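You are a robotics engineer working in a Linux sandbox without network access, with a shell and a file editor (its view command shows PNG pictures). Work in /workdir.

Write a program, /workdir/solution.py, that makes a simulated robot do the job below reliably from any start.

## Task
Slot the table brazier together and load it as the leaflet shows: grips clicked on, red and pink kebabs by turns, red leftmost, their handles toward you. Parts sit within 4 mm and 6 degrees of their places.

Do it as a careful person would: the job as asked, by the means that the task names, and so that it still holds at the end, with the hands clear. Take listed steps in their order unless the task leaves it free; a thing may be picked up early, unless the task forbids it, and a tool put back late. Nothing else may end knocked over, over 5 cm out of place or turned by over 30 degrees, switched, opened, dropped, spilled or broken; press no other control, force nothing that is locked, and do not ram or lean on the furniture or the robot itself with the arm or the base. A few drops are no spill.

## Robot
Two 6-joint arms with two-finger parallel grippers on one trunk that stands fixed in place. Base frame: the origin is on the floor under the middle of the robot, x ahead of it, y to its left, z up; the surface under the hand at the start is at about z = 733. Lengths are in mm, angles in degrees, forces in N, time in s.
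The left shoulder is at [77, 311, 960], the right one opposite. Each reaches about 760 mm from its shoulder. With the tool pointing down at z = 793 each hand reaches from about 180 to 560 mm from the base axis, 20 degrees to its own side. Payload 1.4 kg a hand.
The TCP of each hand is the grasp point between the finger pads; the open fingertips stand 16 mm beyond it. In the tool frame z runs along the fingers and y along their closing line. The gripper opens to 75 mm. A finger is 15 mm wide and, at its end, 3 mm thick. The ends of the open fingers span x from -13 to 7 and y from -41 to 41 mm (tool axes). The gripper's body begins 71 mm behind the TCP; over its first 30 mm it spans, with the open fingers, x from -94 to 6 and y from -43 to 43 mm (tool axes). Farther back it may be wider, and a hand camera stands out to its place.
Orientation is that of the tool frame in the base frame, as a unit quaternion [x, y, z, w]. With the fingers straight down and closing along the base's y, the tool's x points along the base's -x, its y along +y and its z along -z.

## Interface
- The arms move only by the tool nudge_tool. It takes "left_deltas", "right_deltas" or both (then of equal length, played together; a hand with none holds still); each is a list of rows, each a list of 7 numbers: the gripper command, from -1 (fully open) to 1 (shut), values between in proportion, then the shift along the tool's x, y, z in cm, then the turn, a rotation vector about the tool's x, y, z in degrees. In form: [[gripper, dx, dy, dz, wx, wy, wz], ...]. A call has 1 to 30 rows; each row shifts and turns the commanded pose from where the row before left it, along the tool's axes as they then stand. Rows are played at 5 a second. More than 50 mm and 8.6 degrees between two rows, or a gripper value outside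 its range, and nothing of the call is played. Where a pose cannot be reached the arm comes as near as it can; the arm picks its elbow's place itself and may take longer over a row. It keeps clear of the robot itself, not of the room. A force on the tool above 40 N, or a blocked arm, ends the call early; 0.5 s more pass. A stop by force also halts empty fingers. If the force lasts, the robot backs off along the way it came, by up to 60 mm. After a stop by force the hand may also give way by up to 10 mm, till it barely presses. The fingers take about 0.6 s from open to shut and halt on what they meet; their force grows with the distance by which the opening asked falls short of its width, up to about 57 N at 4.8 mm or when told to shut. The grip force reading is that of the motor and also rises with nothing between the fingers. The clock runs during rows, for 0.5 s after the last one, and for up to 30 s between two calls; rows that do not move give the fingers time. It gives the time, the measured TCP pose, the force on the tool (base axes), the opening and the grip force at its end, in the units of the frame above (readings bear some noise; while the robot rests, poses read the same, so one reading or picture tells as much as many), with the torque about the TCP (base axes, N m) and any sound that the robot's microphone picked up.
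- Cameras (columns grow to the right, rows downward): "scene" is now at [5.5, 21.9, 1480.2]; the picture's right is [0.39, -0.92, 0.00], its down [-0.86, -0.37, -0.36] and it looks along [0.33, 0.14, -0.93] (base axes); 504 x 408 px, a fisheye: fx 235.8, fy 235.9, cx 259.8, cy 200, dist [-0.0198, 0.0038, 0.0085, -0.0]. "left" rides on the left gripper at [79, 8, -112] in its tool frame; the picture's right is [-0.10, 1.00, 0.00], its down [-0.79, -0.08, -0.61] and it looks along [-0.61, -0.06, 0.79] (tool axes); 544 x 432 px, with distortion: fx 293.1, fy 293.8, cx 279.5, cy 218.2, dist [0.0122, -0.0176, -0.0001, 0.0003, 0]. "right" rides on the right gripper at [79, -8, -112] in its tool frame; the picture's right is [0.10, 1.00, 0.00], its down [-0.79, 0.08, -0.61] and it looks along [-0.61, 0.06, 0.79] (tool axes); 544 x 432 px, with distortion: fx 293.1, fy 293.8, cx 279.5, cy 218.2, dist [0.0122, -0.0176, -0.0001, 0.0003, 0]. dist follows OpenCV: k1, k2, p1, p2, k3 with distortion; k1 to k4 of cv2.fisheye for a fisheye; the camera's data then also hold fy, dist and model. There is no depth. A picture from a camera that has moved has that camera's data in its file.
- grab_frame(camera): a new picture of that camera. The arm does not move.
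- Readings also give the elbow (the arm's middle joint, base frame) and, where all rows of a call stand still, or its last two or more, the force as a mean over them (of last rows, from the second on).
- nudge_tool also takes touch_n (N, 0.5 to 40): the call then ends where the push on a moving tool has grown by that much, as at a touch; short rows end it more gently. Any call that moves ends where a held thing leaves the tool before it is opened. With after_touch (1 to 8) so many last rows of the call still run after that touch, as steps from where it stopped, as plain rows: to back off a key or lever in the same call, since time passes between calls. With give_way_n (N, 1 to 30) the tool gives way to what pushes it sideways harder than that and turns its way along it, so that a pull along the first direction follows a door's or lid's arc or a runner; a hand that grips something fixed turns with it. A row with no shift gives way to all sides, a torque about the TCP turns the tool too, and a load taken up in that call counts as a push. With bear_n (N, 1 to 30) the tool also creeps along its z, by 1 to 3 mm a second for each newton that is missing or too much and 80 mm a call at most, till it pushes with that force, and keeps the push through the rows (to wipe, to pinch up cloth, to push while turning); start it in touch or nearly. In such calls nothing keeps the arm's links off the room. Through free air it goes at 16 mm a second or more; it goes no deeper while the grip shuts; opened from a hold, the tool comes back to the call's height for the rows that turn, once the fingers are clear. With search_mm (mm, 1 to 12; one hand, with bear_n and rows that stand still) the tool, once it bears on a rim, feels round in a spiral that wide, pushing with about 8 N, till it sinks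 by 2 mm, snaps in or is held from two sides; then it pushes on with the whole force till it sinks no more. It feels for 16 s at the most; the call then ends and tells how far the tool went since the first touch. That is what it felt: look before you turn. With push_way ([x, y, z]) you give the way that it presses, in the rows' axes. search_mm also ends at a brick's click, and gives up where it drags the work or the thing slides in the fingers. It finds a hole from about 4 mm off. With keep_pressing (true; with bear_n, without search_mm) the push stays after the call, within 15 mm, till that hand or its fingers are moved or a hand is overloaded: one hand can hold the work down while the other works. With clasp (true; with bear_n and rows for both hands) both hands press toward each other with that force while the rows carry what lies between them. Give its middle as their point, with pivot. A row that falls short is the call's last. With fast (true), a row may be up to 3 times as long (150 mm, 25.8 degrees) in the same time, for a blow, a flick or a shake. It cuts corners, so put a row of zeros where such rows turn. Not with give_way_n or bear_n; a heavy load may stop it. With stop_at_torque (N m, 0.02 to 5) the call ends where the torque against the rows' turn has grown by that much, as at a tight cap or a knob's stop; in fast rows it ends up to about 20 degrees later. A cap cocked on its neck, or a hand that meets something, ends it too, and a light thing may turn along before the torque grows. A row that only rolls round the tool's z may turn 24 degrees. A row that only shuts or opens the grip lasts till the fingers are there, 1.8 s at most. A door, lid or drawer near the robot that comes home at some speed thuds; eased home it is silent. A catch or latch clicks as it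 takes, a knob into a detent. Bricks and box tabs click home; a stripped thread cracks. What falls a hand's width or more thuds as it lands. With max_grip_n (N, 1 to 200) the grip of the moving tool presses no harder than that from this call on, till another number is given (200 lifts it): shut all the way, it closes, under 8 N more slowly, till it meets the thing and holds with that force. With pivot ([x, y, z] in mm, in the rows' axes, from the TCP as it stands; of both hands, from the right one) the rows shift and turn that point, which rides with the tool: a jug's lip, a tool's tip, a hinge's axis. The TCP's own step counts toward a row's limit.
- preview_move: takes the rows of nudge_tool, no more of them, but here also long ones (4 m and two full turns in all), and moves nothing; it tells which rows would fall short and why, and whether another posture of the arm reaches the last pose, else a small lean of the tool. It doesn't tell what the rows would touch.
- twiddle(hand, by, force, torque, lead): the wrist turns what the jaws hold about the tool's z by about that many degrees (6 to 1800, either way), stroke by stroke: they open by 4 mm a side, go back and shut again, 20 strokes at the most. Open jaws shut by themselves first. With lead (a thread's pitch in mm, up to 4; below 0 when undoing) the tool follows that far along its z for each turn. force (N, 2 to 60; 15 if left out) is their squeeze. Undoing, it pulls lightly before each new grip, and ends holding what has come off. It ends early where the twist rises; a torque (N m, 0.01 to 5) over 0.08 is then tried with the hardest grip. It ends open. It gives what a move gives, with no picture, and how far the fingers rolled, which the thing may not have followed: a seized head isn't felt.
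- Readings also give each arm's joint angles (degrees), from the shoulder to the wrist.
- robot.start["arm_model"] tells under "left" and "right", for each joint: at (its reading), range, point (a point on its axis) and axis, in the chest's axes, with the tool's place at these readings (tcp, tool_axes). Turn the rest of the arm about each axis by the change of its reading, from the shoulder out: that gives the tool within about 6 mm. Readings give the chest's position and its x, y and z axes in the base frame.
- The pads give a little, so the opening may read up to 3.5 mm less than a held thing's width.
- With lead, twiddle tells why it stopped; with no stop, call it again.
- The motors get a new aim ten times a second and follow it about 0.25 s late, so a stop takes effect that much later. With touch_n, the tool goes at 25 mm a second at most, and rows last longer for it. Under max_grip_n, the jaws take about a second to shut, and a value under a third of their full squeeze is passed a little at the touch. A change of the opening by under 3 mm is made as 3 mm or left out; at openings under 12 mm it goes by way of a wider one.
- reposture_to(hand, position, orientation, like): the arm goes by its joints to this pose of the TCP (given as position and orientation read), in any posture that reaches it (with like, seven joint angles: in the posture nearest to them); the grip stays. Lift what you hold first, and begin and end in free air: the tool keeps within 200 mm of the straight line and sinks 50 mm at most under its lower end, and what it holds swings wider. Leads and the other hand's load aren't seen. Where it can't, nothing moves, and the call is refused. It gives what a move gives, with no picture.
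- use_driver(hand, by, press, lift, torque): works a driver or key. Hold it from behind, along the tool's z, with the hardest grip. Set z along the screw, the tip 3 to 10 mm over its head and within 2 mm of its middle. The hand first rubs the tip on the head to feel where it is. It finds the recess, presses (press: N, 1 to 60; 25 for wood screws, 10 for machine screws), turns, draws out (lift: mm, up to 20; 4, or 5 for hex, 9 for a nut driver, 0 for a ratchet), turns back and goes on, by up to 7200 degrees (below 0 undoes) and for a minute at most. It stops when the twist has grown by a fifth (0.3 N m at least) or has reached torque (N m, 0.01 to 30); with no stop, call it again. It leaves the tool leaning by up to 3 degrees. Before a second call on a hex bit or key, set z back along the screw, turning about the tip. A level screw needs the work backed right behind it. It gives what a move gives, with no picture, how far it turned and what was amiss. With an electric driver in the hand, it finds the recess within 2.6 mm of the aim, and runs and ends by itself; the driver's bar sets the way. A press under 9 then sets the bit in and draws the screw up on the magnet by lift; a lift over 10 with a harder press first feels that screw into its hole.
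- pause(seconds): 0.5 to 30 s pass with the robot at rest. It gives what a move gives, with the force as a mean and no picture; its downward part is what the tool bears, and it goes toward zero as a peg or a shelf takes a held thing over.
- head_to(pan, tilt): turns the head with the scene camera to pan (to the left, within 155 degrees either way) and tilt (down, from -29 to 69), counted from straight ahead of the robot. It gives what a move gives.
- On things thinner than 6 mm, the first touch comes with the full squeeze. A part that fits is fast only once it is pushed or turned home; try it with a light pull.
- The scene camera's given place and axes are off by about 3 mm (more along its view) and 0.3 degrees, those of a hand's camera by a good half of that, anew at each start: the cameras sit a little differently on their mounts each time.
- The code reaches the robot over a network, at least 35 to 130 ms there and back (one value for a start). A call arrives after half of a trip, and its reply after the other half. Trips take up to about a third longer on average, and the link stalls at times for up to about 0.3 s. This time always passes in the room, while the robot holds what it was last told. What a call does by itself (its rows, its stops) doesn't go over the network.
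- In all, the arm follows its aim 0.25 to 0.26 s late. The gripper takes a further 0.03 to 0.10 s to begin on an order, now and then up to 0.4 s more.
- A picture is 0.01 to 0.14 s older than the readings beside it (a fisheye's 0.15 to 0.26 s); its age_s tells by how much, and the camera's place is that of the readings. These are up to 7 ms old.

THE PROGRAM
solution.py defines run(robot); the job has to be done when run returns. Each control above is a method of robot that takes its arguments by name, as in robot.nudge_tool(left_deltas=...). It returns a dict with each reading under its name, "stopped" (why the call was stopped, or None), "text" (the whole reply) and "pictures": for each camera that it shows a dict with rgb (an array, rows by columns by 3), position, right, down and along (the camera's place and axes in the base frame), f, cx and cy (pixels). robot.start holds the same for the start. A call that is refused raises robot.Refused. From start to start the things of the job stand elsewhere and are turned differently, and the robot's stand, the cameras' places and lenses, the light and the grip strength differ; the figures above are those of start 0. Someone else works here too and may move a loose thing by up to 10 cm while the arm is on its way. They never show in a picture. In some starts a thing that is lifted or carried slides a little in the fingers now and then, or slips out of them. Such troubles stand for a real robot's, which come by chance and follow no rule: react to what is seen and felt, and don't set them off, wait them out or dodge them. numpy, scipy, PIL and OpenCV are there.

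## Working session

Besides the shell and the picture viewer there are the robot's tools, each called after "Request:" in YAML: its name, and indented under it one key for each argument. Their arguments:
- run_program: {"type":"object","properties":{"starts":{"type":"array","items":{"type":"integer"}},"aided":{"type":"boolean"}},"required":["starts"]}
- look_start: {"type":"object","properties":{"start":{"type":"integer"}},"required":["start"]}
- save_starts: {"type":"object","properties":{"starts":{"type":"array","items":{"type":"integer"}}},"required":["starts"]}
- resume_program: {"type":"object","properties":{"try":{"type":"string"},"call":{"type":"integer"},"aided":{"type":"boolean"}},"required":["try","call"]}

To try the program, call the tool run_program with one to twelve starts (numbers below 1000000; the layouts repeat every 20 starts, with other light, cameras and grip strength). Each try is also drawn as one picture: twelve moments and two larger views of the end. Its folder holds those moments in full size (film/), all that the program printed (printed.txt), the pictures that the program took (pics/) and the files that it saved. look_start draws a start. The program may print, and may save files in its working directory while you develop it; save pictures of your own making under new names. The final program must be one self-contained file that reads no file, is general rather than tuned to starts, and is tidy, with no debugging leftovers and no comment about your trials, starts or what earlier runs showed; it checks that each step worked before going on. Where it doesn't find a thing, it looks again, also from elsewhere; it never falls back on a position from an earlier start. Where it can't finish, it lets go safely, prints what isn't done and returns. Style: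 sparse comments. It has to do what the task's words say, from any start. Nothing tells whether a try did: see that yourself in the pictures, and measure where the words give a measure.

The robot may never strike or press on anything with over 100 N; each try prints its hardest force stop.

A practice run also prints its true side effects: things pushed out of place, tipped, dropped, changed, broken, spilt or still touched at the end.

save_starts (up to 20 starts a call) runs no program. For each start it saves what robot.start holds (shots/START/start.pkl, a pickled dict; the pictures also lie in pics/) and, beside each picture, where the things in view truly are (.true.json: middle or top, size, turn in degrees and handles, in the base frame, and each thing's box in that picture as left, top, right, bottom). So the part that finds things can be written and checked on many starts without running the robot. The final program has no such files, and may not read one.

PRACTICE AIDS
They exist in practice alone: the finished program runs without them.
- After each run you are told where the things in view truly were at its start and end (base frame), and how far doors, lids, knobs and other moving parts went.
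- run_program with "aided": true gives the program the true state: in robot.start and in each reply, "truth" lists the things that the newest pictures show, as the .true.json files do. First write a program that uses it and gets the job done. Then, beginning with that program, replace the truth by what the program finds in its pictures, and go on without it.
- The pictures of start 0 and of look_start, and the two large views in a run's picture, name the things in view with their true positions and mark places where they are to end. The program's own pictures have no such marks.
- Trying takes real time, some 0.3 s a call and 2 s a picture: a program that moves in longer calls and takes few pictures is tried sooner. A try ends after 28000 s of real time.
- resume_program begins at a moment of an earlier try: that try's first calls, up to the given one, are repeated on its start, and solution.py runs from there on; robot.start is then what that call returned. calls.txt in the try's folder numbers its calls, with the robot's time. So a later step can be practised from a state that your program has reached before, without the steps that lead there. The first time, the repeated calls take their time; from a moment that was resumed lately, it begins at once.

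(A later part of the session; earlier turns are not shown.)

```bash
cd /workdir && ls -la . src dev && wc -l src/*.py dev/*.py
```

```text
.:
total 76
drwxr-xr-x  9 agent agent  4096 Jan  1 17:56 .
drwxr-xr-x 22 root  root   4096 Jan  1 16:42 ..
drwxr-xr-x  3 agent agent  4096 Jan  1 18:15 dev
drwxr-xr-x  2 agent agent  4096 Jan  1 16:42 pics
drwxr-xr-x 10 agent agent  4096 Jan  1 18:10 runs
drwxr-xr-x 31 agent agent  4096 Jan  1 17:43 shots
-rw-r--r--  1 agent agent  2034 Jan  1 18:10 solution.py
drwxr-xr-x  3 agent agent  4096 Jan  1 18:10 src
drwxr-xr-x  3 agent agent  4096 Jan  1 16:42 start0
-rw-r--r--  1 agent agent 29674 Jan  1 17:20 truths.txt
drwxr-xr-x  2 agent agent  4096 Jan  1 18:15 v

dev:
total 72
drwxr-xr-x 3 agent agent 4096 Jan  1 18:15 .
drwxr-xr-x 9 agent agent 4096 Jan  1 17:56 ..
drwxr-xr-x 2 agent agent 4096 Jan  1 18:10 __pycache__
-rw-r--r-- 1 agent agent 2177 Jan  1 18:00 draw.py
-rw-r--r-- 1 agent agent 2139 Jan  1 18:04 fing.py
-rw-r--r-- 1 agent agent 4740 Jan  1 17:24 lib0.py
-rw-r--r-- 1 agent agent  889 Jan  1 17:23 mont.py
-rw-r--r-- 1 agent agent  896 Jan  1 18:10 rec.py
-rw-r--r-- 1 agent agent 2294 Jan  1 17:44 rect.py
-rw-r--r-- 1 agent agent 4162 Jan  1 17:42 sfm.py
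-rw-r--r-- 1 agent agent 1940 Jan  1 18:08 t1.py
-rw-r--r-- 1 agent agent 1459 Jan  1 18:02 t2.py
-rw-r--r-- 1 agent agent 1414 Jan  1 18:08 t3.py
-rw-r--r-- 1 agent agent  568 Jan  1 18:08 t4.py
-rw-r--r-- 1 agent agent 1018 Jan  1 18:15 t5.py
-rw-r--r-- 1 agent agent 2146 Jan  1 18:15 t6.py

src:
total 68
drwxr-xr-x 3 agent agent  4096 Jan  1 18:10 .
drwxr-xr-x 9 agent agent  4096 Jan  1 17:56 ..
drwxr-xr-x 2 agent agent  4096 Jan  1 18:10 __pycache__
-rw-r--r-- 1 agent agent  4646 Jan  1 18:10 a_geometry.py
-rw-r--r-- 1 agent agent 10240 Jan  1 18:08 b_shapes.py
-rw-r--r-- 1 agent agent  7952 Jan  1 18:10 c_belief.py
-rw-r--r-- 1 agent agent 11755 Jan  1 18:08 d_vision.py
-rw-r--r-- 1 agent agent    30 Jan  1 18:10 e_search.py
-rw-r--r-- 1 agent agent 10290 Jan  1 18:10 f_motion.py
  146 src/a_geometry.py
  236 src/b_shapes.py
  163 src/c_belief.py
  226 src/d_vision.py
    1 src/e_search.py
  209 src/f_motion.py
   34 dev/draw.py
   38 dev/fing.py
  104 dev/lib0.py
   17 dev/mont.py
   22 dev/rec.py
   42 dev/rect.py
   83 dev/sfm.py
   35 dev/t1.py
   24 dev/t2.py
   30 dev/t3.py
   13 dev/t4.py
   15 dev/t5.py
   38 dev/t6.py
 1476 total
```

```bash
cd /workdir && cat src/a_geometry.py src/b_shapes.py
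```

```text
"""Assembles the table brazier and loads it. Lengths are in mm; poses are 4x4 matrices in the base frame."""
import functools
import itertools
from types import SimpleNamespace

import cv2
import numpy as np
from scipy.sparse.csgraph import dijkstra
from scipy.spatial import ConvexHull
from scipy.spatial.transform import Rotation

TABLE = 733.0
HANDS = ("left", "right")
SIDE = {"left": 1, "right": -1}
OTHER = {"left": "right", "right": "left"}
DEG = np.pi / 180
UP = np.array([0.0, 0.0, 1.0])


# ---------------------------------------------------------------- geometry

def norm(v):
    return np.linalg.norm(v, axis=-1)


def unit(v):
    v = np.asarray(v, float)
    return v / np.maximum(norm(v), 1e-9)[..., None]


def shift(x=0.0, y=0.0, z=0.0):
    p = np.stack(np.broadcast_arrays(x, y, z), -1)
    T = np.tile(np.eye(4), p.shape[:-1] + (1, 1))
    T[..., :3, 3] = p
    return T


def turn(axis, degrees):
    angle = np.asarray(degrees, float) * DEG
    i, j = {"x": (1, 2), "y": (2, 0), "z": (0, 1)}[axis]
    T = np.tile(np.eye(4), angle.shape + (1, 1))
    T[..., i, i] = T[..., j, j] = np.cos(angle)
    T[..., j, i] = np.sin(angle)
    T[..., i, j] = -np.sin(angle)
    return T


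def frame(x, y, z, origin=(0, 0, 0)):
    T = np.eye(4)
    T[:3] = np.column_stack([x, y, z, origin])
    return T


def inv(T):
    out = np.array(T)
    out[..., :3, :3] = np.swapaxes(T[..., :3, :3], -1, -2)
    out[..., :3, 3] = -np.einsum("...ji,...j->...i", T[..., :3, :3], T[..., :3, 3])
    return out


def carry(T, points):
    """Points (n, 3) moved by one pose or by a stack of poses."""
    return np.asarray(points, float) @ np.swapaxes(T[..., :3, :3], -1, -2) + T[..., None, :3, 3]


def from_vector(v):
    """Pose from a shift and a rotation vector in degrees."""
    v = np.asarray(v, float)
    T = shift(v[..., 0], v[..., 1], v[..., 2])
    T[..., :3, :3] = Rotation.from_rotvec(v[..., 3:] * DEG).as_matrix()
    return T


def to_vector(T):
    return np.concatenate([T[..., :3, 3], Rotation.from_matrix(T[..., :3, :3]).as_rotvec() / DEG], -1)


def gap(A, B):
    """Distance and angle between two poses."""
    v = to_vector(inv(A) @ B)
    return norm(v[..., :3]), norm(v[..., 3:])


def adjoint(T):
    """Takes a small motion given in frame T to the frame that T is given in."""
    R, p = T[:3, :3], T[:3, 3]
    return np.block([[R, DEG * np.cross(p, R.T).T], [np.zeros((3, 3)), R]])


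def heading(T):
    return np.arctan2(T[..., 1, 0], T[..., 0, 0]) / DEG


def wrap(degrees, period=360):
    return (degrees + period / 2) % period - period / 2


def grid(*values):
    return [g.ravel() for g in np.meshgrid(*values, indexing="ij")]


# ---------------------------------------------------------------- arm

LIMITS = np.array([[-148, -88, -80, -88, -88, -118], [148, 118, 85, 88, 88, 118]], float)
UPPER_ARM, FOREARM, WRIST, HAND = 264.0, (245.0, 60.0), 74.0, (44.0, 166.3)
LINKS = [("z", None), ("y", shift(20)), ("y", shift(z=UPPER_ARM)), ("y", shift(FOREARM[0], 0, FOREARM[1])),
         ("z", shift(WRIST)), ("x", shift())]
FLANGE = turn("y", 90) @ shift(HAND[0], 0, HAND[1])
DOWN = turn("y", 180)


def shoulder(hand):
    return np.array([60.0, 300.0 * SIDE[hand], 960.0])


def chain(hand, joints):
    """Frames of the six joints, then of the tool."""
    T, frames = shift(*shoulder(hand)), []
    for k, (axis, link) in enumerate(LINKS):
        T = (T if link is None else T @ link) @ turn(axis, joints[..., k])
        frames.append(T)
    return frames + [T @ FLANGE]


def forward(hand, joints):
    return chain(hand, joints)[-1]


def backward(hand, T):
    """Joint angles for tool poses, and the degrees left to the nearest limit (negative out of reach)."""
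    F = T @ inv(FLANGE)
    w = F[..., :3, 3] - shoulder(hand)
    pan = np.arctan2(w[..., 1], w[..., 0]) / DEG
    M = turn("z", -pan) @ F
    pitch = np.arctan2(-M[..., 2, 0], M[..., 0, 0])
    r = np.hypot(w[..., 0], w[..., 1]) - 20 - WRIST * np.cos(pitch)
    z = w[..., 2] + WRIST * np.sin(pitch)
    fore = np.hypot(*FOREARM)
    cosine = (r * r + z * z - UPPER_ARM ** 2 - fore ** 2) / (2 * UPPER_ARM * fore)
    bend = np.arccos(np.clip(cosine, -1, 1))
    lift = np.arctan2(r, z) - np.arctan2(fore * np.sin(bend), UPPER_ARM + fore * np.cos(bend))
    elbow = bend - np.arctan2(*FOREARM)
    joints = np.stack([pan * DEG, lift, elbow, pitch - lift - elbow, np.arcsin(np.clip(M[..., 1, 0], -1, 1)),
                       np.arctan2(-M[..., 1, 2], M[..., 1, 1])], -1) / DEG
    spare = np.minimum(joints - LIMITS[0], LIMITS[1] - joints).min(-1)
    return joints, np.minimum(spare, bend / DEG - 10 - 100 * np.maximum(cosine - 1, 0))
from a_geometry import *  # DEV


# ---------------------------------------------------------------- shapes

# Log brightness, log red/green and log green/blue, relative to the table top.
WOOD, DARK, BRASS, BROWN, RED, PINK, WHITE, ANY = range(8)
COLOURS = np.array([[0, 0, 0], [-0.8, -0.2, -0.35], [-0.26, -0.02, 0.03], [-0.55, 0.13, -0.03],
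                    [-0.45, 0.5, -0.3], [0.15, 0.05, -0.26], [0.12, -0.18, -0.27], [0, 0, 0]])
UPRIGHT = turn("x", 90)
LENGTHWISE = frame((0, 1, 0), (0, 0, 1), (1, 0, 0))


class Shape:
    """Convex solids, for collisions and hiding, and the edges that a camera can see."""

    def __init__(self):
        self.solids, self.lines = [], []

    def solid(self, points, colour):
        self.solids.append((np.asarray(points, float), colour))

    def block(self, xs, ys, zs, colour, edges=False):
        self.solid(list(itertools.product(xs, ys, zs)), colour)
        if edges:
            self.prism([(xs[0], ys[0]), (xs[1], ys[0]), (xs[1], ys[1]), (xs[0], ys[1])], zs, colour)

    def line(self, a, b, normals, colour, widths=(99, 99)):
        self.lines.append((np.array(a, float), np.array(b, float), unit(normals), widths, colour))

    def prism(self, outline, span, colour, at=np.eye(4), solid=False, ends=(0, 1), face=99):
        """Edges of an outline, drawn out along z of `at`. The material lies to the left of the outline."""
        a = np.array(outline, float)
        loops = [carry(at, np.c_[a, np.full(len(a), z)]) for z in span]
        step = np.roll(loops[0], -1, 0) - loops[0]
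        axis, depth = at[:3, 2], span[1] - span[0]
        out = unit(np.cross(step, axis))
        for i in range(len(a)):
            for end in ends:
                self.line(loops[end][i], loops[end][i] + step[i], (out[i], axis * (2 * end - 1)), colour,
                          (depth, face))
            if depth > 6:
                self.line(loops[0][i], loops[1][i], (out[i - 1], out[i]), colour, norm(step[[i - 1, i]]))
        if solid:
            self.solid(np.vstack(loops), colour)

    def finish(self, spacing=12.0):
        self.hulls = [hull(points.tobytes(), spacing) for points, _ in self.solids]
        self.planes = np.vstack([planes for planes, _ in self.hulls])
        self.counts = np.array([len(planes) for planes, _ in self.hulls])
        self.colours = np.array([colour for _, colour in self.solids])
        self.skin = np.vstack([skin for _, skin in self.hulls])
        self.corners = np.vstack([points for points, _ in self.solids])
        self.middle = (self.corners.min(0) + self.corners.max(0)) / 2
        self.radius = norm(self.corners - self.middle).max()
        rows = []
        for k, (a, b, normals, widths, colour) in enumerate(self.lines):
            length = norm(b - a)
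            n = int(np.clip(length / 3, 1, 6 + length / 10))
            rows += [np.r_[a + (b - a) * (i + 0.75) / (n + 0.5), (b - a) / length, normals.ravel(), widths,
                           length / n, colour, k] for i in range(n)]
        self.samples = np.array(rows).reshape(-1, 17)
        return self


@functools.lru_cache(maxsize=4000)
def hull(raw, spacing):
    """Face planes of a convex solid, and points spread over its edges and faces."""
    points = np.frombuffer(raw).reshape(-1, 3)
    convex = ConvexHull(points)
    planes = convex.equations[np.unique(convex.equations.round(3), axis=0, return_index=True)[1]]
    skin = [points]
    pairs = {tuple(sorted(pair)) for face in convex.simplices for pair in itertools.combinations(face, 2)}
    for i, j in sorted(pairs):
        faces = (np.abs(points[[i, j]] @ planes[:, :3].T + planes[:, 3]) < 0.05).all(0).sum()
        n = int(norm(points[i] - points[j]) / (spacing if faces > 1 else 2 * spacing))
        skin.append(np.linspace(points[i], points[j], n + 2)[1:-1])
    skin = np.vstack(skin)
    extra = skin[len(points):]
    extra = extra[np.unique((extra / (0.6 * spacing)).round(), axis=0, return_index=True)[1]]
    return planes, np.vstack([points, extra])


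def mirrored(half):
    return half + [(-x, z) for x, z in half[::-1]]


def rounded(x, y, r):
    quarter = [(x - r + r * np.cos(t * DEG), y - r + r * np.sin(t * DEG)) for t in (0, 30, 60, 90)]
    return mirrored([(a, -b) for a, b in quarter[::-1]] + quarter)


def circle(r, n, x=0.0, y=0.0, phase=0.0):
    t = (phase + np.arange(n) * 360 / n) * DEG
    return np.c_[x + r * np.cos(t), y + r * np.sin(t)]


FLOOR, END_X, SIDE_Y, LEDGE, TAB_TOP, SIDE_RISE, NOTCH = 4.0, 122.0, 65.0, 35.0, 125.0, 30.0, 67.0
NOTCHES = (-95, -57, -19, 19, 57, 95)


def base_shape():
    s = Shape()
    s.block((-149, 149), (-101.5, 101.5), (0, FLOOR), DARK)
    s.prism(rounded(150, 102.5, 8), (0, 11), DARK, face=3)
    for a in (1, -1):
        s.block((-146, 146), sorted((a * 99.5, a * 102.5)), (0, 11), DARK)
        s.block(sorted((a * 147, a * 150)), (-99, 99), (0, 11), DARK)
        for b in (1, -1):
            s.block((a * END_X - 8, a * END_X + 8), sorted((b * 70, b * 97)), (FLOOR, 29), ANY)
    return s.finish(20)


def end_plate_shape():
    s = Shape()
    s.prism(mirrored([(90, 0), (90, 91), (86, 95), (70, 95), (67, 92), (67, 60), (63, 60), (63, 92), (60, 95),
                      (15, 95), (15, 121), (11, TAB_TOP)]), (-1.5, 1.5), DARK, UPRIGHT)
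    for xs, zs in [((-90, 90), (0, 60)), ((-63, 63), (60, 95)), ((67, 90), (60, 95)), ((-90, -67), (60, 95)),
                   ((-15, 15), (95, TAB_TOP))]:
        s.block(xs, (-1.5, 1.5), zs, DARK)
    s.block((-45, 45), (-16, 16), (LEDGE - 4, LEDGE), DARK, edges=True)
    return s.finish()


def side_plate_shape():
    s = Shape()
    half = [(117, 0), (120, 3), (120, 30), (124, 30), (124, 3), (127, 0), (140, 0), (140, 71), (136, 75)]
    for x in NOTCHES[:2:-1]:
        half += [(x + 9, 75), (x + 6, NOTCH), (x - 6, NOTCH), (x - 9, 75)]
    s.prism(mirrored(half), (-1.5, 1.5), BRASS, UPRIGHT)
    for x in range(-90, 91, 30):
        s.prism(circle(4.5, 8, x, 28)[::-1], (-1.5, 1.5), ANY, UPRIGHT)
    for xs, zs in [((-120, 120), (0, 30)), ((124, 140), (0, 30)), ((-140, -124), (0, 30)), ((-140, 140), (30, NOTCH))]:
        s.block(xs, (-1.5, 1.5), zs, BRASS)
    for a, b in zip((-148,) + NOTCHES, NOTCHES + (148,)):
        s.block((a + 8, b - 8), (-1.5, 1.5), (NOTCH, 75), BRASS)
    return s.finish()


def grate_shape():
    s = Shape()
    s.prism(mirrored([(114.5, -59), (114.5, 59)]), (0, 4), DARK, face=7)
    bars = np.linspace(-55.5, 55.5, 9)
    for y in bars:
        s.block((-114.5, 114.5), (y - 3.5, y + 3.5), (0, 4), DARK)
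    for x in (-110.5, 0, 110.5):
        s.block((x - 4, x + 4), (-59, 59), (0, 4), DARK)
    for a in (1, -1):
        x0, x1 = sorted((a * 4, a * 106.5))
        for y0, y1 in zip(bars[:-1] + 3.5, bars[1:] - 3.5):
            s.prism([(x0, y0), (x0, y1), (x1, y1), (x1, y0)], (0, 4), DARK, face=7)
        for y in (-24, 24):
            s.block(sorted((a * 37, a * 99)), (y - 2, y + 2), (4, 12), DARK)
    s.block((-2.5, 2.5), (-14, 14), (4, 32), DARK, edges=True)
    return s.finish(20)


def briquette_shape():
    s = Shape()
    s.prism(circle(18, 6), (-43, 43), DARK, LENGTHWISE, solid=True)
    return s.finish()


def grip_shape():
    s = Shape()
    s.prism(mirrored([(30, 0), (30, 26)]), (-6.5, 6.5), BROWN, UPRIGHT, solid=True)
    return s.finish(8)


def kebab_shape(meat):
    s = Shape()
    s.block((-160, -94), (-7.5, 7.5), (-6.5, 6.5), BROWN, edges=True)
    for xs in ((-94, -52), (52, 90)):
        s.block(xs, (-5, 5), (-1, 1), ANY, edges=True)
    s.solid(carry(LENGTHWISE, [(y, z, x) for y, z in circle(14, 8, phase=22.5) for x in (-52, 52)]), meat)
    return s.finish()


def tray_shape():
    s = Shape()
    s.block((-146, 146), (-146, 146), (0, 4), WHITE)
    s.prism(rounded(148, 148, 14), (0, 12), WHITE, face=3)
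    for a in (1, -1):
        s.block((-142, 142), sorted((a * 144, a * 148)), (0, 12), WHITE)
        s.block(sorted((a * 144, a * 148)), (-142, 142), (0, 12), WHITE)
    return s.finish(30)


RACK_PITCH, RACK_FLOOR = 55.0, 6.0


def rack_shape():
    s = Shape()
    for x in (-42, 42):
        s.block((x - 10, x + 10), (-10, 3 * RACK_PITCH + 10), (0, 21), ANY)
        s.block((x - 10, x + 10), (-28, 3 * RACK_PITCH + 28), (0, RACK_FLOOR), ANY)
    return s.finish(30)


def leaflet_shape():
    s = Shape()
    s.prism(mirrored([(200, 0), (200, 310)]), (-5, 0), WHITE, turn("x", 59), solid=True, ends=(1,))
    return s.finish(60)


SHAPES = dict(base=base_shape(), end_plate=end_plate_shape(), side_plate=side_plate_shape(), grate=grate_shape(),
              briquette=briquette_shape(), grip=grip_shape(), red_kebab=kebab_shape(RED),
              pink_kebab=kebab_shape(PINK), tray=tray_shape(), rack=rack_shape(), leaflet=leaflet_shape())

# Corners of the finger on the +y side, with its pad at y = 0.
FINGER_OUTER = np.array([[6.4, 2.2, 16], [6.2, 6.9, -9.7], [7.3, 18.5, -41.5], [7.8, 22.1, -51.7]])
FINGER_BACK = np.array([[-5.2, 0, 15.8], [-17.6, 0, 1.6], [-33.4, 1.2, -14.5]])


@functools.lru_cache(maxsize=200)
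def hand_shape(hand, opening):
    s = Shape()
    for a in (1, -1):
        def moved(points):
            return (np.array(points, float) + (0, opening / 2, 0)) * (1, a, 1)
        s.solid(moved([(x, y, z) for z, thick, back in ((16, 3, -5.5), (-10, 6.5, -33))
                       for x in (6.5, back) for y in (0, thick)]), DARK)
        s.solid(moved([(x, y, z) for z, thick, back in ((-10, 6.5, -33), (-53, 23, -80))
                       for x in (6.5, back) for y in (0, thick)]), DARK)
        s.solid(moved(list(itertools.product((-94, 6.5), (-35 if a == SIDE[hand] else 2, 23), (-70, -53)))), DARK)
        for p, q in zip(FINGER_OUTER, FINGER_OUTER[1:]):
            s.line(*moved([p, q]), ((1, 0, 0), (0, a, 0.2)), DARK)
        for p, q in zip(FINGER_BACK, FINGER_BACK[1:]):
            s.line(*moved([p, q]), ((0, -a, 0), (-0.7, 0, 0.7)), DARK)
    s.block((-94, 10), (-43, 43), (-82, -68), DARK)
    s.block((-94, -73), (-20, 20), (-103, -82), DARK)
    s.solid([(x, y, z) for x, y in circle(31, 8, -44) for z in (-195, -82)], DARK)
    s.body = len(s.solids)
    s.block((73, 99), (8 * SIDE[hand] - 13, 8 * SIDE[hand] + 13), (-132, -106), DARK)
    s.block((-15, 73), (-8, 8), (-145, -125), DARK)
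    return s.finish(10)
```

```bash
cd /workdir && cat src/c_belief.py src/d_vision.py
```

```text
from b_shapes import *  # DEV


# ---------------------------------------------------------------- belief

CAMERA_PLACE = {"left": (79, 7.7, -112), "right": (79, -7.7, -112)}
ARM_ERRORS = dict(zero=[1, 1.2, 1.2, 2.5, 2.5, 2.5], sag=[0.1, 0.2, 0.8, 0.8], stand=[15, 15, 12], play=[0.12] * 6,
                  mount=[1.2, 1.2, 1.9, 0.2, 0.2, 0.2])
SAG = np.array([0.08, 0.0, 1.0, 1.0])
MASS = dict(end_plate=0.3, side_plate=0.3, grate=0.3, briquette=0.08, grip=0.02, red_kebab=0.08, pink_kebab=0.08)


class Belief:
    """Extended Kalman filter over the errors of arms and cameras and the poses of all things."""

    def __init__(self):
        self.x, self.P, self.blocks = np.zeros(0), np.zeros((0, 0)), {}
        self.things, self.joints, self.opening, self.mounts = {}, {}, {}, {}
        for hand in HANDS:
            for part, sigma in ARM_ERRORS.items():
                self.renew((hand, part), sigma)
            usual = shift(400, 250 * SIDE[hand], 850) @ DOWN
            self.joints[hand] = backward(hand, usual)[0]
            self.constrain(hand, None, usual, [6, 6, 6, 99, 99, 99])
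        self.renew(("scene", "mount"), [3, 3, 5, 0.35, 0.35, 0.35])

    def renew(self, key, sigma):
        if key not in self.blocks:
            self.blocks[key] = slice(len(self.x), len(self.x) + len(sigma))
            self.x, self.P = np.pad(self.x, (0, len(sigma))), np.pad(self.P, (0, len(sigma)))
        b = self.blocks[key]
        self.x[b] = self.P[b] = self.P[:, b] = 0
        self.P[b, b] = np.diag(np.square(sigma))

    def value(self, *key):
        return self.x[self.blocks[key]]

    def read(self, hand, tool, opening):
        joints = backward(hand, tool)[0]
        moved = np.abs(joints - self.joints[hand])
        keep = np.exp(-moved / 20 - moved.sum() / 200)
        b = self.blocks[hand, "play"]
        self.x[b] *= keep
        self.P[b] *= keep[:, None]
        self.P[:, b] *= keep
        self.P[b, b] += np.diag((1 - keep ** 2) * np.square(ARM_ERRORS["play"]))
        self.joints[hand], self.opening[hand] = joints, opening

    def held(self, hand):
        return [name for name, thing in self.things.items() if thing.parent == hand]

    def torques(self, hand, frames):
        """Gravity torque on the four joints that sag, N m."""
        origin = [f[..., :3, 3] for f in frames]
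        masses = [(1, 1.0, (origin[1] + origin[2]) / 2), (2, 1.2, (origin[2] + origin[3]) / 2),
                  (3, 0.6, origin[4]), (4, 0.7, carry(frames[6], [(-38, 0, -95)])[..., 0, :])]
        for name in self.held(hand):
            thing = self.things[name]
            masses.append((4, MASS.get(thing.kind, 0), carry(frames[6] @ thing.local, [SHAPES[thing.kind].middle])[..., 0, :]))
        out = []
        for k in range(1, 5):
            moment = sum(np.cross(p - origin[k], -UP) * m * 0.00981 for link, m, p in masses if link >= k)
            out.append((moment * frames[k][..., :3, "xyz".index(LINKS[k][0])]).sum(-1))
        return np.stack(out, -1)

    def joint_error(self, hand, joints):
        torque = self.torques(hand, chain(hand, joints))
        error = np.zeros_like(joints) + self.value(hand, "zero") + self.value(hand, "play")
        error[..., 1:5] += torque * (SAG + self.value(hand, "sag"))
        return error, torque

    def true_tool(self, hand, joints):
        return shift(*self.value(hand, "stand")) @ forward(hand, joints + self.joint_error(hand, joints)[0])

    def solve(self, hand, T):
        """Motor angles that put the tool truly at T, and the degrees to spare."""
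        true, spare = backward(hand, shift(*-self.value(hand, "stand")) @ T)
        joints = true - self.joint_error(hand, true)[0]
        joints = true - self.joint_error(hand, joints)[0]
        limit = np.minimum(joints - LIMITS[0], LIMITS[1] - joints).min(-1)
        return joints, np.where(spare > -3, limit, spare)

    def locate(self, name):
        """Pose of a hand, camera or thing, and how it moves with the state."""
        G = np.zeros((6, len(self.x)))
        if name is None:
            return np.eye(4), G
        if name in HANDS:
            error, torque = self.joint_error(name, self.joints[name])
            frames = [shift(*self.value(name, "stand")) @ f for f in chain(name, self.joints[name] + error)]
            twists = np.column_stack([adjoint(f)[:, 3 + "xyz".index(link[0])] for f, link in zip(frames, LINKS)])
            G[:, self.blocks[name, "zero"]] = G[:, self.blocks[name, "play"]] = twists
            G[:, self.blocks[name, "sag"]] = twists[:, 1:5] * torque
            G[:3, self.blocks[name, "stand"]] = np.eye(3)
            return frames[6], G
        if name in self.things:
            parent, local, key = self.things[name].parent, self.things[name].local, (name,)
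        else:
            parent, local, key = name[0] if name[0] in HANDS else None, self.mounts[name[0]], name
        T, G = self.locate(parent)
        T = T @ local
        G[:, self.blocks[key]] += adjoint(T @ shift(*self.value(*key)[:3]))
        return T @ from_vector(self.value(*key)), G

    def pose(self, name):
        return self.locate(name)[0]

    def shape(self, name):
        if name in HANDS:
            return hand_shape(name, round(4 * self.opening[name]) / 4)
        return SHAPES[self.things[name].kind]

    def named(self, *kinds):
        return [name for name, thing in self.things.items() if thing.kind in kinds]

    def put(self, name, kind, T, sigma, parent=None):
        """Starts a thing afresh at T (given in the parent's frame), with deviations along its own axes."""
        self.things[name] = SimpleNamespace(kind=kind, parent=parent, local=np.array(T))
        self.renew((name,), sigma)

    def attach(self, name, parent):
        (T, G), (F, H), b = self.locate(name), self.locate(parent), self.blocks[name,]
        A = np.eye(len(self.x))
        A[b] = adjoint(inv(T)) @ (G - H)
        self.P = A @ self.P @ A.T
        self.x[b] = 0
        self.things[name].parent, self.things[name].local = parent, inv(F) @ T

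    def loosen(self, name, sigma, axes=None):
        """Allows for a motion of the thing, along its own axes or along those of the pose `axes`."""
        A = np.eye(6) if axes is None else adjoint(inv(self.pose(name)) @ axes)
        b = self.blocks[name,]
        self.P[b, b] += A @ np.diag(np.square(sigma)) @ A.T

    def relative(self, name, other, at=np.eye(4)):
        """Pose of `name` seen from `other`, and its Jacobian along the axes of `at` on `name`."""
        (T, G), (F, H) = self.locate(name), self.locate(other)
        return inv(F) @ T @ at, adjoint(inv(T @ at)) @ (G - H)

    def spread(self, name, other=None, at=np.eye(4)):
        H = self.relative(name, other, at)[1]
        return np.sqrt(np.maximum(np.diag(H @ self.P @ H.T), 0))

    def constrain(self, name, other, wanted, sigma, at=np.eye(4)):
        """Takes in that frame `at` on the thing stands at `wanted` on the other, within sigma."""
        T, H = self.relative(name, other, at)
        K = self.P @ H.T @ np.linalg.inv(H @ self.P @ H.T + np.diag(np.square(sigma)))
        self.x += K @ to_vector(inv(T) @ wanted)
        self.P -= K @ H @ self.P
        self.P = (self.P + self.P.T) / 2

    def solids(self, names, near=None, reach=0.0):
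        """Face planes of the named things' solids, perhaps only of things near some points."""
        parts = []
        for name in names:
            T, s = self.pose(name), self.shape(name)
            if near is None or norm(near - carry(T, [s.middle])).min() < s.radius + reach:
                parts.append((s.planes @ inv(T), s.counts, s.colours, np.full(len(s.counts), name)))
        if not parts:
            return None
        planes, counts, colours, owners = (np.concatenate(column) for column in zip(*parts))
        return SimpleNamespace(planes=planes, starts=np.cumsum(counts) - counts, counts=counts, colours=colours,
                               owners=owners)
from c_belief import *  # DEV


# ---------------------------------------------------------------- vision

TO_RGB = np.array([[1, 1, 1], [2 / 3, -1 / 3, -1 / 3], [1 / 3, 1 / 3, -2 / 3]])
TO_COLOUR = np.linalg.inv(TO_RGB)


def sample(image, uv):
    flat = np.asarray(uv, np.float32).reshape(-1, 2)
    maps = np.pad(flat, ((0, -len(flat) % 1024), (0, 0))).reshape(-1, 1024, 2)
    out = cv2.remap(image, maps, None, cv2.INTER_LINEAR, borderMode=cv2.BORDER_REPLICATE)
    return out.reshape(-1, *image.shape[2:])[:len(flat)].reshape(uv.shape[:-1] + image.shape[2:])


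class View:
    """One picture with its lens."""

    def __init__(self, camera, picture):
        self.camera, self.key = camera, (camera, "mount")
        self.rgb = np.ascontiguousarray(picture["rgb"], np.float32)
        self.log = np.log(self.rgb + 8)
        self.size = np.array(self.rgb.shape[1::-1])
        self.focal = np.array([picture["f"], picture.get("fy", picture["f"])], float)
        self.centre = np.array([picture["cx"], picture["cy"]], float)
        self.dist = np.r_[picture.get("dist", []), np.zeros(5)]
        self.fisheye = "fish" in str(picture.get("model"))

    def project(self, X):
        """Pixels of points given in the camera's frame."""
        k = self.dist
        if self.fisheye:
            r = np.maximum(norm(X[..., :2]), 1e-6)
            t = np.minimum(np.arctan2(r, X[..., 2]), 1.5)
            xy = X[..., :2] * (t * (1 + k[0] * t ** 2 + k[1] * t ** 4 + k[2] * t ** 6 + k[3] * t ** 8) / r)[..., None]
        else:
            x, y = np.moveaxis(np.clip(X[..., :2] / np.maximum(X[..., 2:], 1e-3), -50, 50), -1, 0)
            r = np.minimum(x * x + y * y, 2)
            f = 1 + k[0] * r + k[1] * r ** 2 + k[4] * r ** 3
            xy = np.stack([x * f + 2 * k[2] * x * y + k[3] * (r + 2 * x * x),
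                           y * f + 2 * k[3] * x * y + k[2] * (r + 2 * y * y)], -1)
        return xy * self.focal + self.centre

    def inside(self, uv, border=5):
        return ((uv > border) & (uv < self.size - 1 - border)).all(-1)


def cast(belief, camera, eye, points, skip=(), grow=1.5):
    """For rays from the eye through the points: where each enters and leaves each solid (1 is the point)."""
    names = [n for n in list(belief.things) + list(HANDS) if n not in skip]
    S = belief.solids(names)
    pad = np.repeat(np.where(np.isin(S.owners, HANDS), grow, -0.3), S.counts)
    room = (pad - S.planes @ np.r_[eye, 1]).astype(np.float32)
    slope = (points - eye).astype(np.float32) @ S.planes[:, :3].T.astype(np.float32)
    t = room / np.where(np.abs(slope) < 1e-6, np.float32(1e-6), slope)
    enter = np.maximum.reduceat(np.where(slope <= -1e-6, t, np.float32(-1e6)), S.starts, 1)
    leave = np.minimum.reduceat(np.where(slope > -1e-6, t, np.float32(1e6)), S.starts, 1)
    hit = (enter < leave) & (leave > 0)
    if camera in HANDS:
        hit[:, np.flatnonzero(S.owners == camera)[belief.shape(camera).body:]] = False
    return np.where(hit, enter, np.inf), leave, S


def visible_edges(belief, view, names):
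    """Points on the things' edges that the camera should see, with the contrast expected across each."""
    C = belief.pose(view.key)
    eye, rows = C[:3, 3], []
    for k, name in enumerate(names):
        T, s = belief.pose(name), belief.shape(name).samples
        X = carry(T, s[:, :3])
        along, n1, n2 = (s[:, i:i + 3] @ T[:3, :3].T for i in (3, 6, 9))
        ray, scale = unit(eye - X), view.focal[0] / norm(eye - X)
        f1, f2 = (n1 * ray).sum(1), (n2 * ray).sum(1)
        crease = (f1 > 0) & (f2 > 0)
        keep = np.where(crease, np.minimum(f1 * s[:, 12], f2 * s[:, 13]) * scale > 3, np.maximum(f1, f2) > 0)
        keep &= view.inside(view.project(carry(inv(C), X))) & (np.abs((along * ray).sum(1)) < 0.97)
        rows.append(np.c_[s, X, along, n1 + n2, scale, crease, np.full(len(s), k)][keep])
    rows = np.vstack(rows)
    if not len(rows):
        return None
    X, owner = rows[:, 17:20], rows[:, 28].astype(int)
    enter, leave, S = cast(belief, view.camera, eye, X)
    depth = norm(X - eye)[:, None]
    own = S.owners == np.array(names)[owner][:, None]
    ahead = (enter - 1) * depth < -1.0
    blocking = ahead & ~(own & (((1 - leave) * depth < 1) & ((leave - enter) * depth < 8)
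                                | np.isin(S.owners, HANDS)))
    behind = np.where(ahead | (own & ((enter - 1) * depth < 5)), np.inf, enter)
    to_table = (TABLE - eye[2]) / np.minimum(X[:, 2] - eye[2], -1e-6)
    foot = eye + (X - eye) * to_table[:, None]
    ground = np.where((np.abs(foot[:, 0] - 530) < 320) & (np.abs(foot[:, 1]) < 650), WOOD, ANY)
    backdrop = np.where(behind.min(1) < to_table, S.colours[behind.argmin(1)], ground)
    colour = rows[:, 15].astype(int)
    contrast = (COLOURS[backdrop] - COLOURS[colour]) @ TO_RGB
    contrast[(rows[:, 27] > 0) | (backdrop == ANY) | (colour == ANY) | (norm(contrast) < 0.6)] = 0
    keep = ~blocking.any(1)
    if not keep.any():
        return None
    rows, X, owner = rows[keep], X[keep], owner[keep]
    uv = view.project(carry(inv(C), X))
    tangent = view.project(carry(inv(C), X + rows[:, 20:23])) - uv
    across = unit(tangent)[:, ::-1] * (1, -1)
    across *= np.where(((view.project(carry(inv(C), X + rows[:, 23:26])) - uv) * across).sum(1) < 0, -1, 1)[:, None]
    pixels = norm(tangent) * rows[:, 14]
    line = np.unique(owner * 10000 + rows[:, 16], return_inverse=True)[1]
    length = np.bincount(line, pixels)[line]
    count = pixels / length * np.minimum(length / 10, np.sqrt(length / 10))
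    return SimpleNamespace(names=names, owner=owner, local=rows[:, :3], across=across, contrast=contrast[keep],
                           count=count, sigma=np.hypot(0.4, 0.35 * rows[:, 26]), line=rows[:, 16], uv=uv)


def linearise(belief, view, E, basis):
    """Pixels of the edge points, and their derivatives along the columns of a basis of the state."""
    C, camera = belief.locate(view.key)
    uv, D = np.zeros((len(E.owner), 2)), np.zeros((len(E.owner), 2, basis.shape[1]))
    for k, name in enumerate(E.names):
        mine = E.owner == k
        if mine.any():
            T, G = belief.locate(name)
            X = carry(inv(C) @ T, E.local[mine])
            twist = adjoint(inv(C)) @ (G - camera) @ basis
            uv[mine] = view.project(X)
            lens = np.stack([view.project(X + 0.1 * e) - uv[mine] for e in np.eye(3)], -1) * 10
            D[mine] = lens @ (twist[:3] + DEG * np.cross(twist[3:].T, X[:, None]).transpose(0, 2, 1))
    return uv, D


def rough_match(view, E, uv, D):
    """Annealed random search for the step that lays the edges on the picture's."""
    rng = np.random.default_rng(0)
    _, reach, axes = np.linalg.svd(D.reshape(-1, D.shape[2]) / np.sqrt(len(uv)), full_matrices=False)
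    if reach[0] < 1.2:
        return np.zeros(D.shape[2])
    axes, reach = axes[reach > 0.6][:8], reach[reach > 0.6][:8]
    pick = np.arange(len(uv))
    weight = E.count * np.where(norm(E.contrast) > 0, 1, 0.5)
    if len(uv) > 300:
        pick = np.searchsorted(np.cumsum(weight), (np.arange(300) + 0.5) * weight.sum() / 300)
        weight = np.full(300, weight.sum() / 300)
    move = (D[pick] @ axes.T).astype(np.float32).reshape(-1, len(axes))
    signed, way = norm(E.contrast[pick]) > 0, (unit(E.contrast[pick]) / 0.6).astype(np.float32)
    scale = max(reach[0] / 2.5, 1.3)
    z = rng.normal(size=(1500 if reach[0] > 3 else 500, len(axes))) * 1.3
    z[0] = 0
    while True:
        soft = cv2.GaussianBlur(view.log, (0, 0), scale * 0.55)
        at = uv[pick].astype(np.float32) + (z.astype(np.float32) @ move.T).reshape(len(z), -1, 2)
        off = (E.across[pick] * scale).astype(np.float32)
        step = sample(soft, at + off) - sample(soft, at - off)
        fit = np.where(signed, np.tanh(np.einsum("pnc,nc->pn", step, way)),
                       np.tanh(np.sqrt(np.einsum("pnc,pnc->pn", step, step)) / 0.45))
        order = np.argsort(0.35 * (z ** 2).sum(1) - fit @ weight)
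        if scale <= 1.3:
            return z[order[0]] @ axes
        scale = max(scale / 1.5, 1.3)
        best = z[order[:50]]
        z = np.vstack([best, np.repeat(best, 14, 0) + rng.normal(size=(700, len(axes))) * np.minimum(scale / reach / 2, 0.6)])


def find_peaks(view, E, uv):
    """Offsets and strengths of the picture's edges across each model edge."""
    t = np.arange(-6, 6.01, 0.5)
    along = E.across[:, ::-1] * (1, -1)
    at = uv[:, None] + t[:, None] * E.across[:, None]
    profile = sum(sample(view.rgb, at + s * along[:, None]) for s in (-1.5, -0.5, 0.5, 1.5)) / 4
    slope = (profile[:, 3:] - profile[:, :-3]) / (profile.mean(1, keepdims=True) + 12)
    signed = (norm(E.contrast) > 0)[:, None]
    r = np.where(signed, (slope * unit(E.contrast)[:, None]).sum(2), norm(slope))
    a, b, c = r[:, :-2], r[:, 1:-1], r[:, 2:]
    offset = t[1:-4] + 0.75 + 0.25 * (a - c) / np.minimum(a - 2 * b + c, -1e-6)
    strength = np.clip((b - 0.04) / np.maximum(np.where(signed, 0.25, 0.15), 0.7 * b.max(1, keepdims=True)), 0, 1)
    peak = (b > a) & (b >= c)
    return np.where(peak, offset, 99), np.where(peak, strength, 0)


def fit(belief, view, names, least=0.45):
    """Lays the things' edges on the picture and updates the belief if they agree. Returns the agreement."""
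    E = visible_edges(belief, view, names)
    if E is None or E.count.sum() < 3:
        return SimpleNamespace(ok=False, seen=0.0, quality=0.0)
    H = np.vstack([belief.relative(name, view.key)[1] for name in names])
    variance, axes = np.linalg.eigh(H @ belief.P @ H.T)
    basis = belief.P @ H.T @ (axes[:, variance > 1e-6] / np.sqrt(variance[variance > 1e-6]))
    start = belief.x.copy()
    z = rough_match(view, E, *linearise(belief, view, E, basis))
    for widths in ((2.0, 1.6, 1.3), (1.3, 1.1, 1.0), (1.0, 0.9, 0.9)):
        belief.x = start + basis @ z
        if widths[0] > 1:
            E = visible_edges(belief, view, names) or E
        uv, D = linearise(belief, view, E, basis)
        J = np.einsum("nk,nkr->nr", E.across, D)
        offset, strength = find_peaks(view, E, uv)
        origin, index = z, np.arange(len(uv))
        for width in widths:
            miss = offset - (J @ (z - origin))[:, None]
            match = strength / (1 + (miss / (width * E.sigma[:, None] / 0.6)) ** 2) ** 2
            best = match.argmax(1)
            weight = match[index, best] * E.count / E.sigma ** 2
            information = np.eye(len(z)) + (J.T * weight) @ J
            z = np.linalg.solve(information, (J.T * weight) @ (offset[index, best] + J @ origin))
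    agree = (np.minimum(2 * strength, 1) * (np.abs(miss) < 2 * E.sigma[:, None])).max(1)
    share = E.count * np.where(norm(E.contrast) > 0, 1, 0.4)
    result = SimpleNamespace(seen=E.count.sum(), quality=agree @ share / share.sum(), step=norm(z))
    result.ok = result.quality > least and result.step < 7
    belief.x = start + basis @ z * result.ok
    if result.ok:
        belief.P -= basis @ (np.eye(len(z)) - np.linalg.inv(information)) @ basis.T
    result.E, result.agree, result.miss, result.uv, result.match = E, agree, miss[index, best], uv, match[index, best]  # DEV
    return result


def track(belief, view, name, slack=None):
    """Fits a thing where it is believed to be and, if that agrees badly, with more freedom."""
    before = belief.x.copy(), belief.P.copy()
    tight = fit(belief, view, [name])
    if slack is None or tight.seen < 8 or tight.quality > 0.78:
        return tight
    after = belief.x, belief.P
    belief.x, belief.P = before
    belief.loosen(name, *slack)
    loose = fit(belief, view, [name])
    if loose.ok and loose.quality > tight.quality + 0.1 and loose.seen > 0.6 * tight.seen:
        return loose
    belief.x, belief.P = after
    return tight
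```

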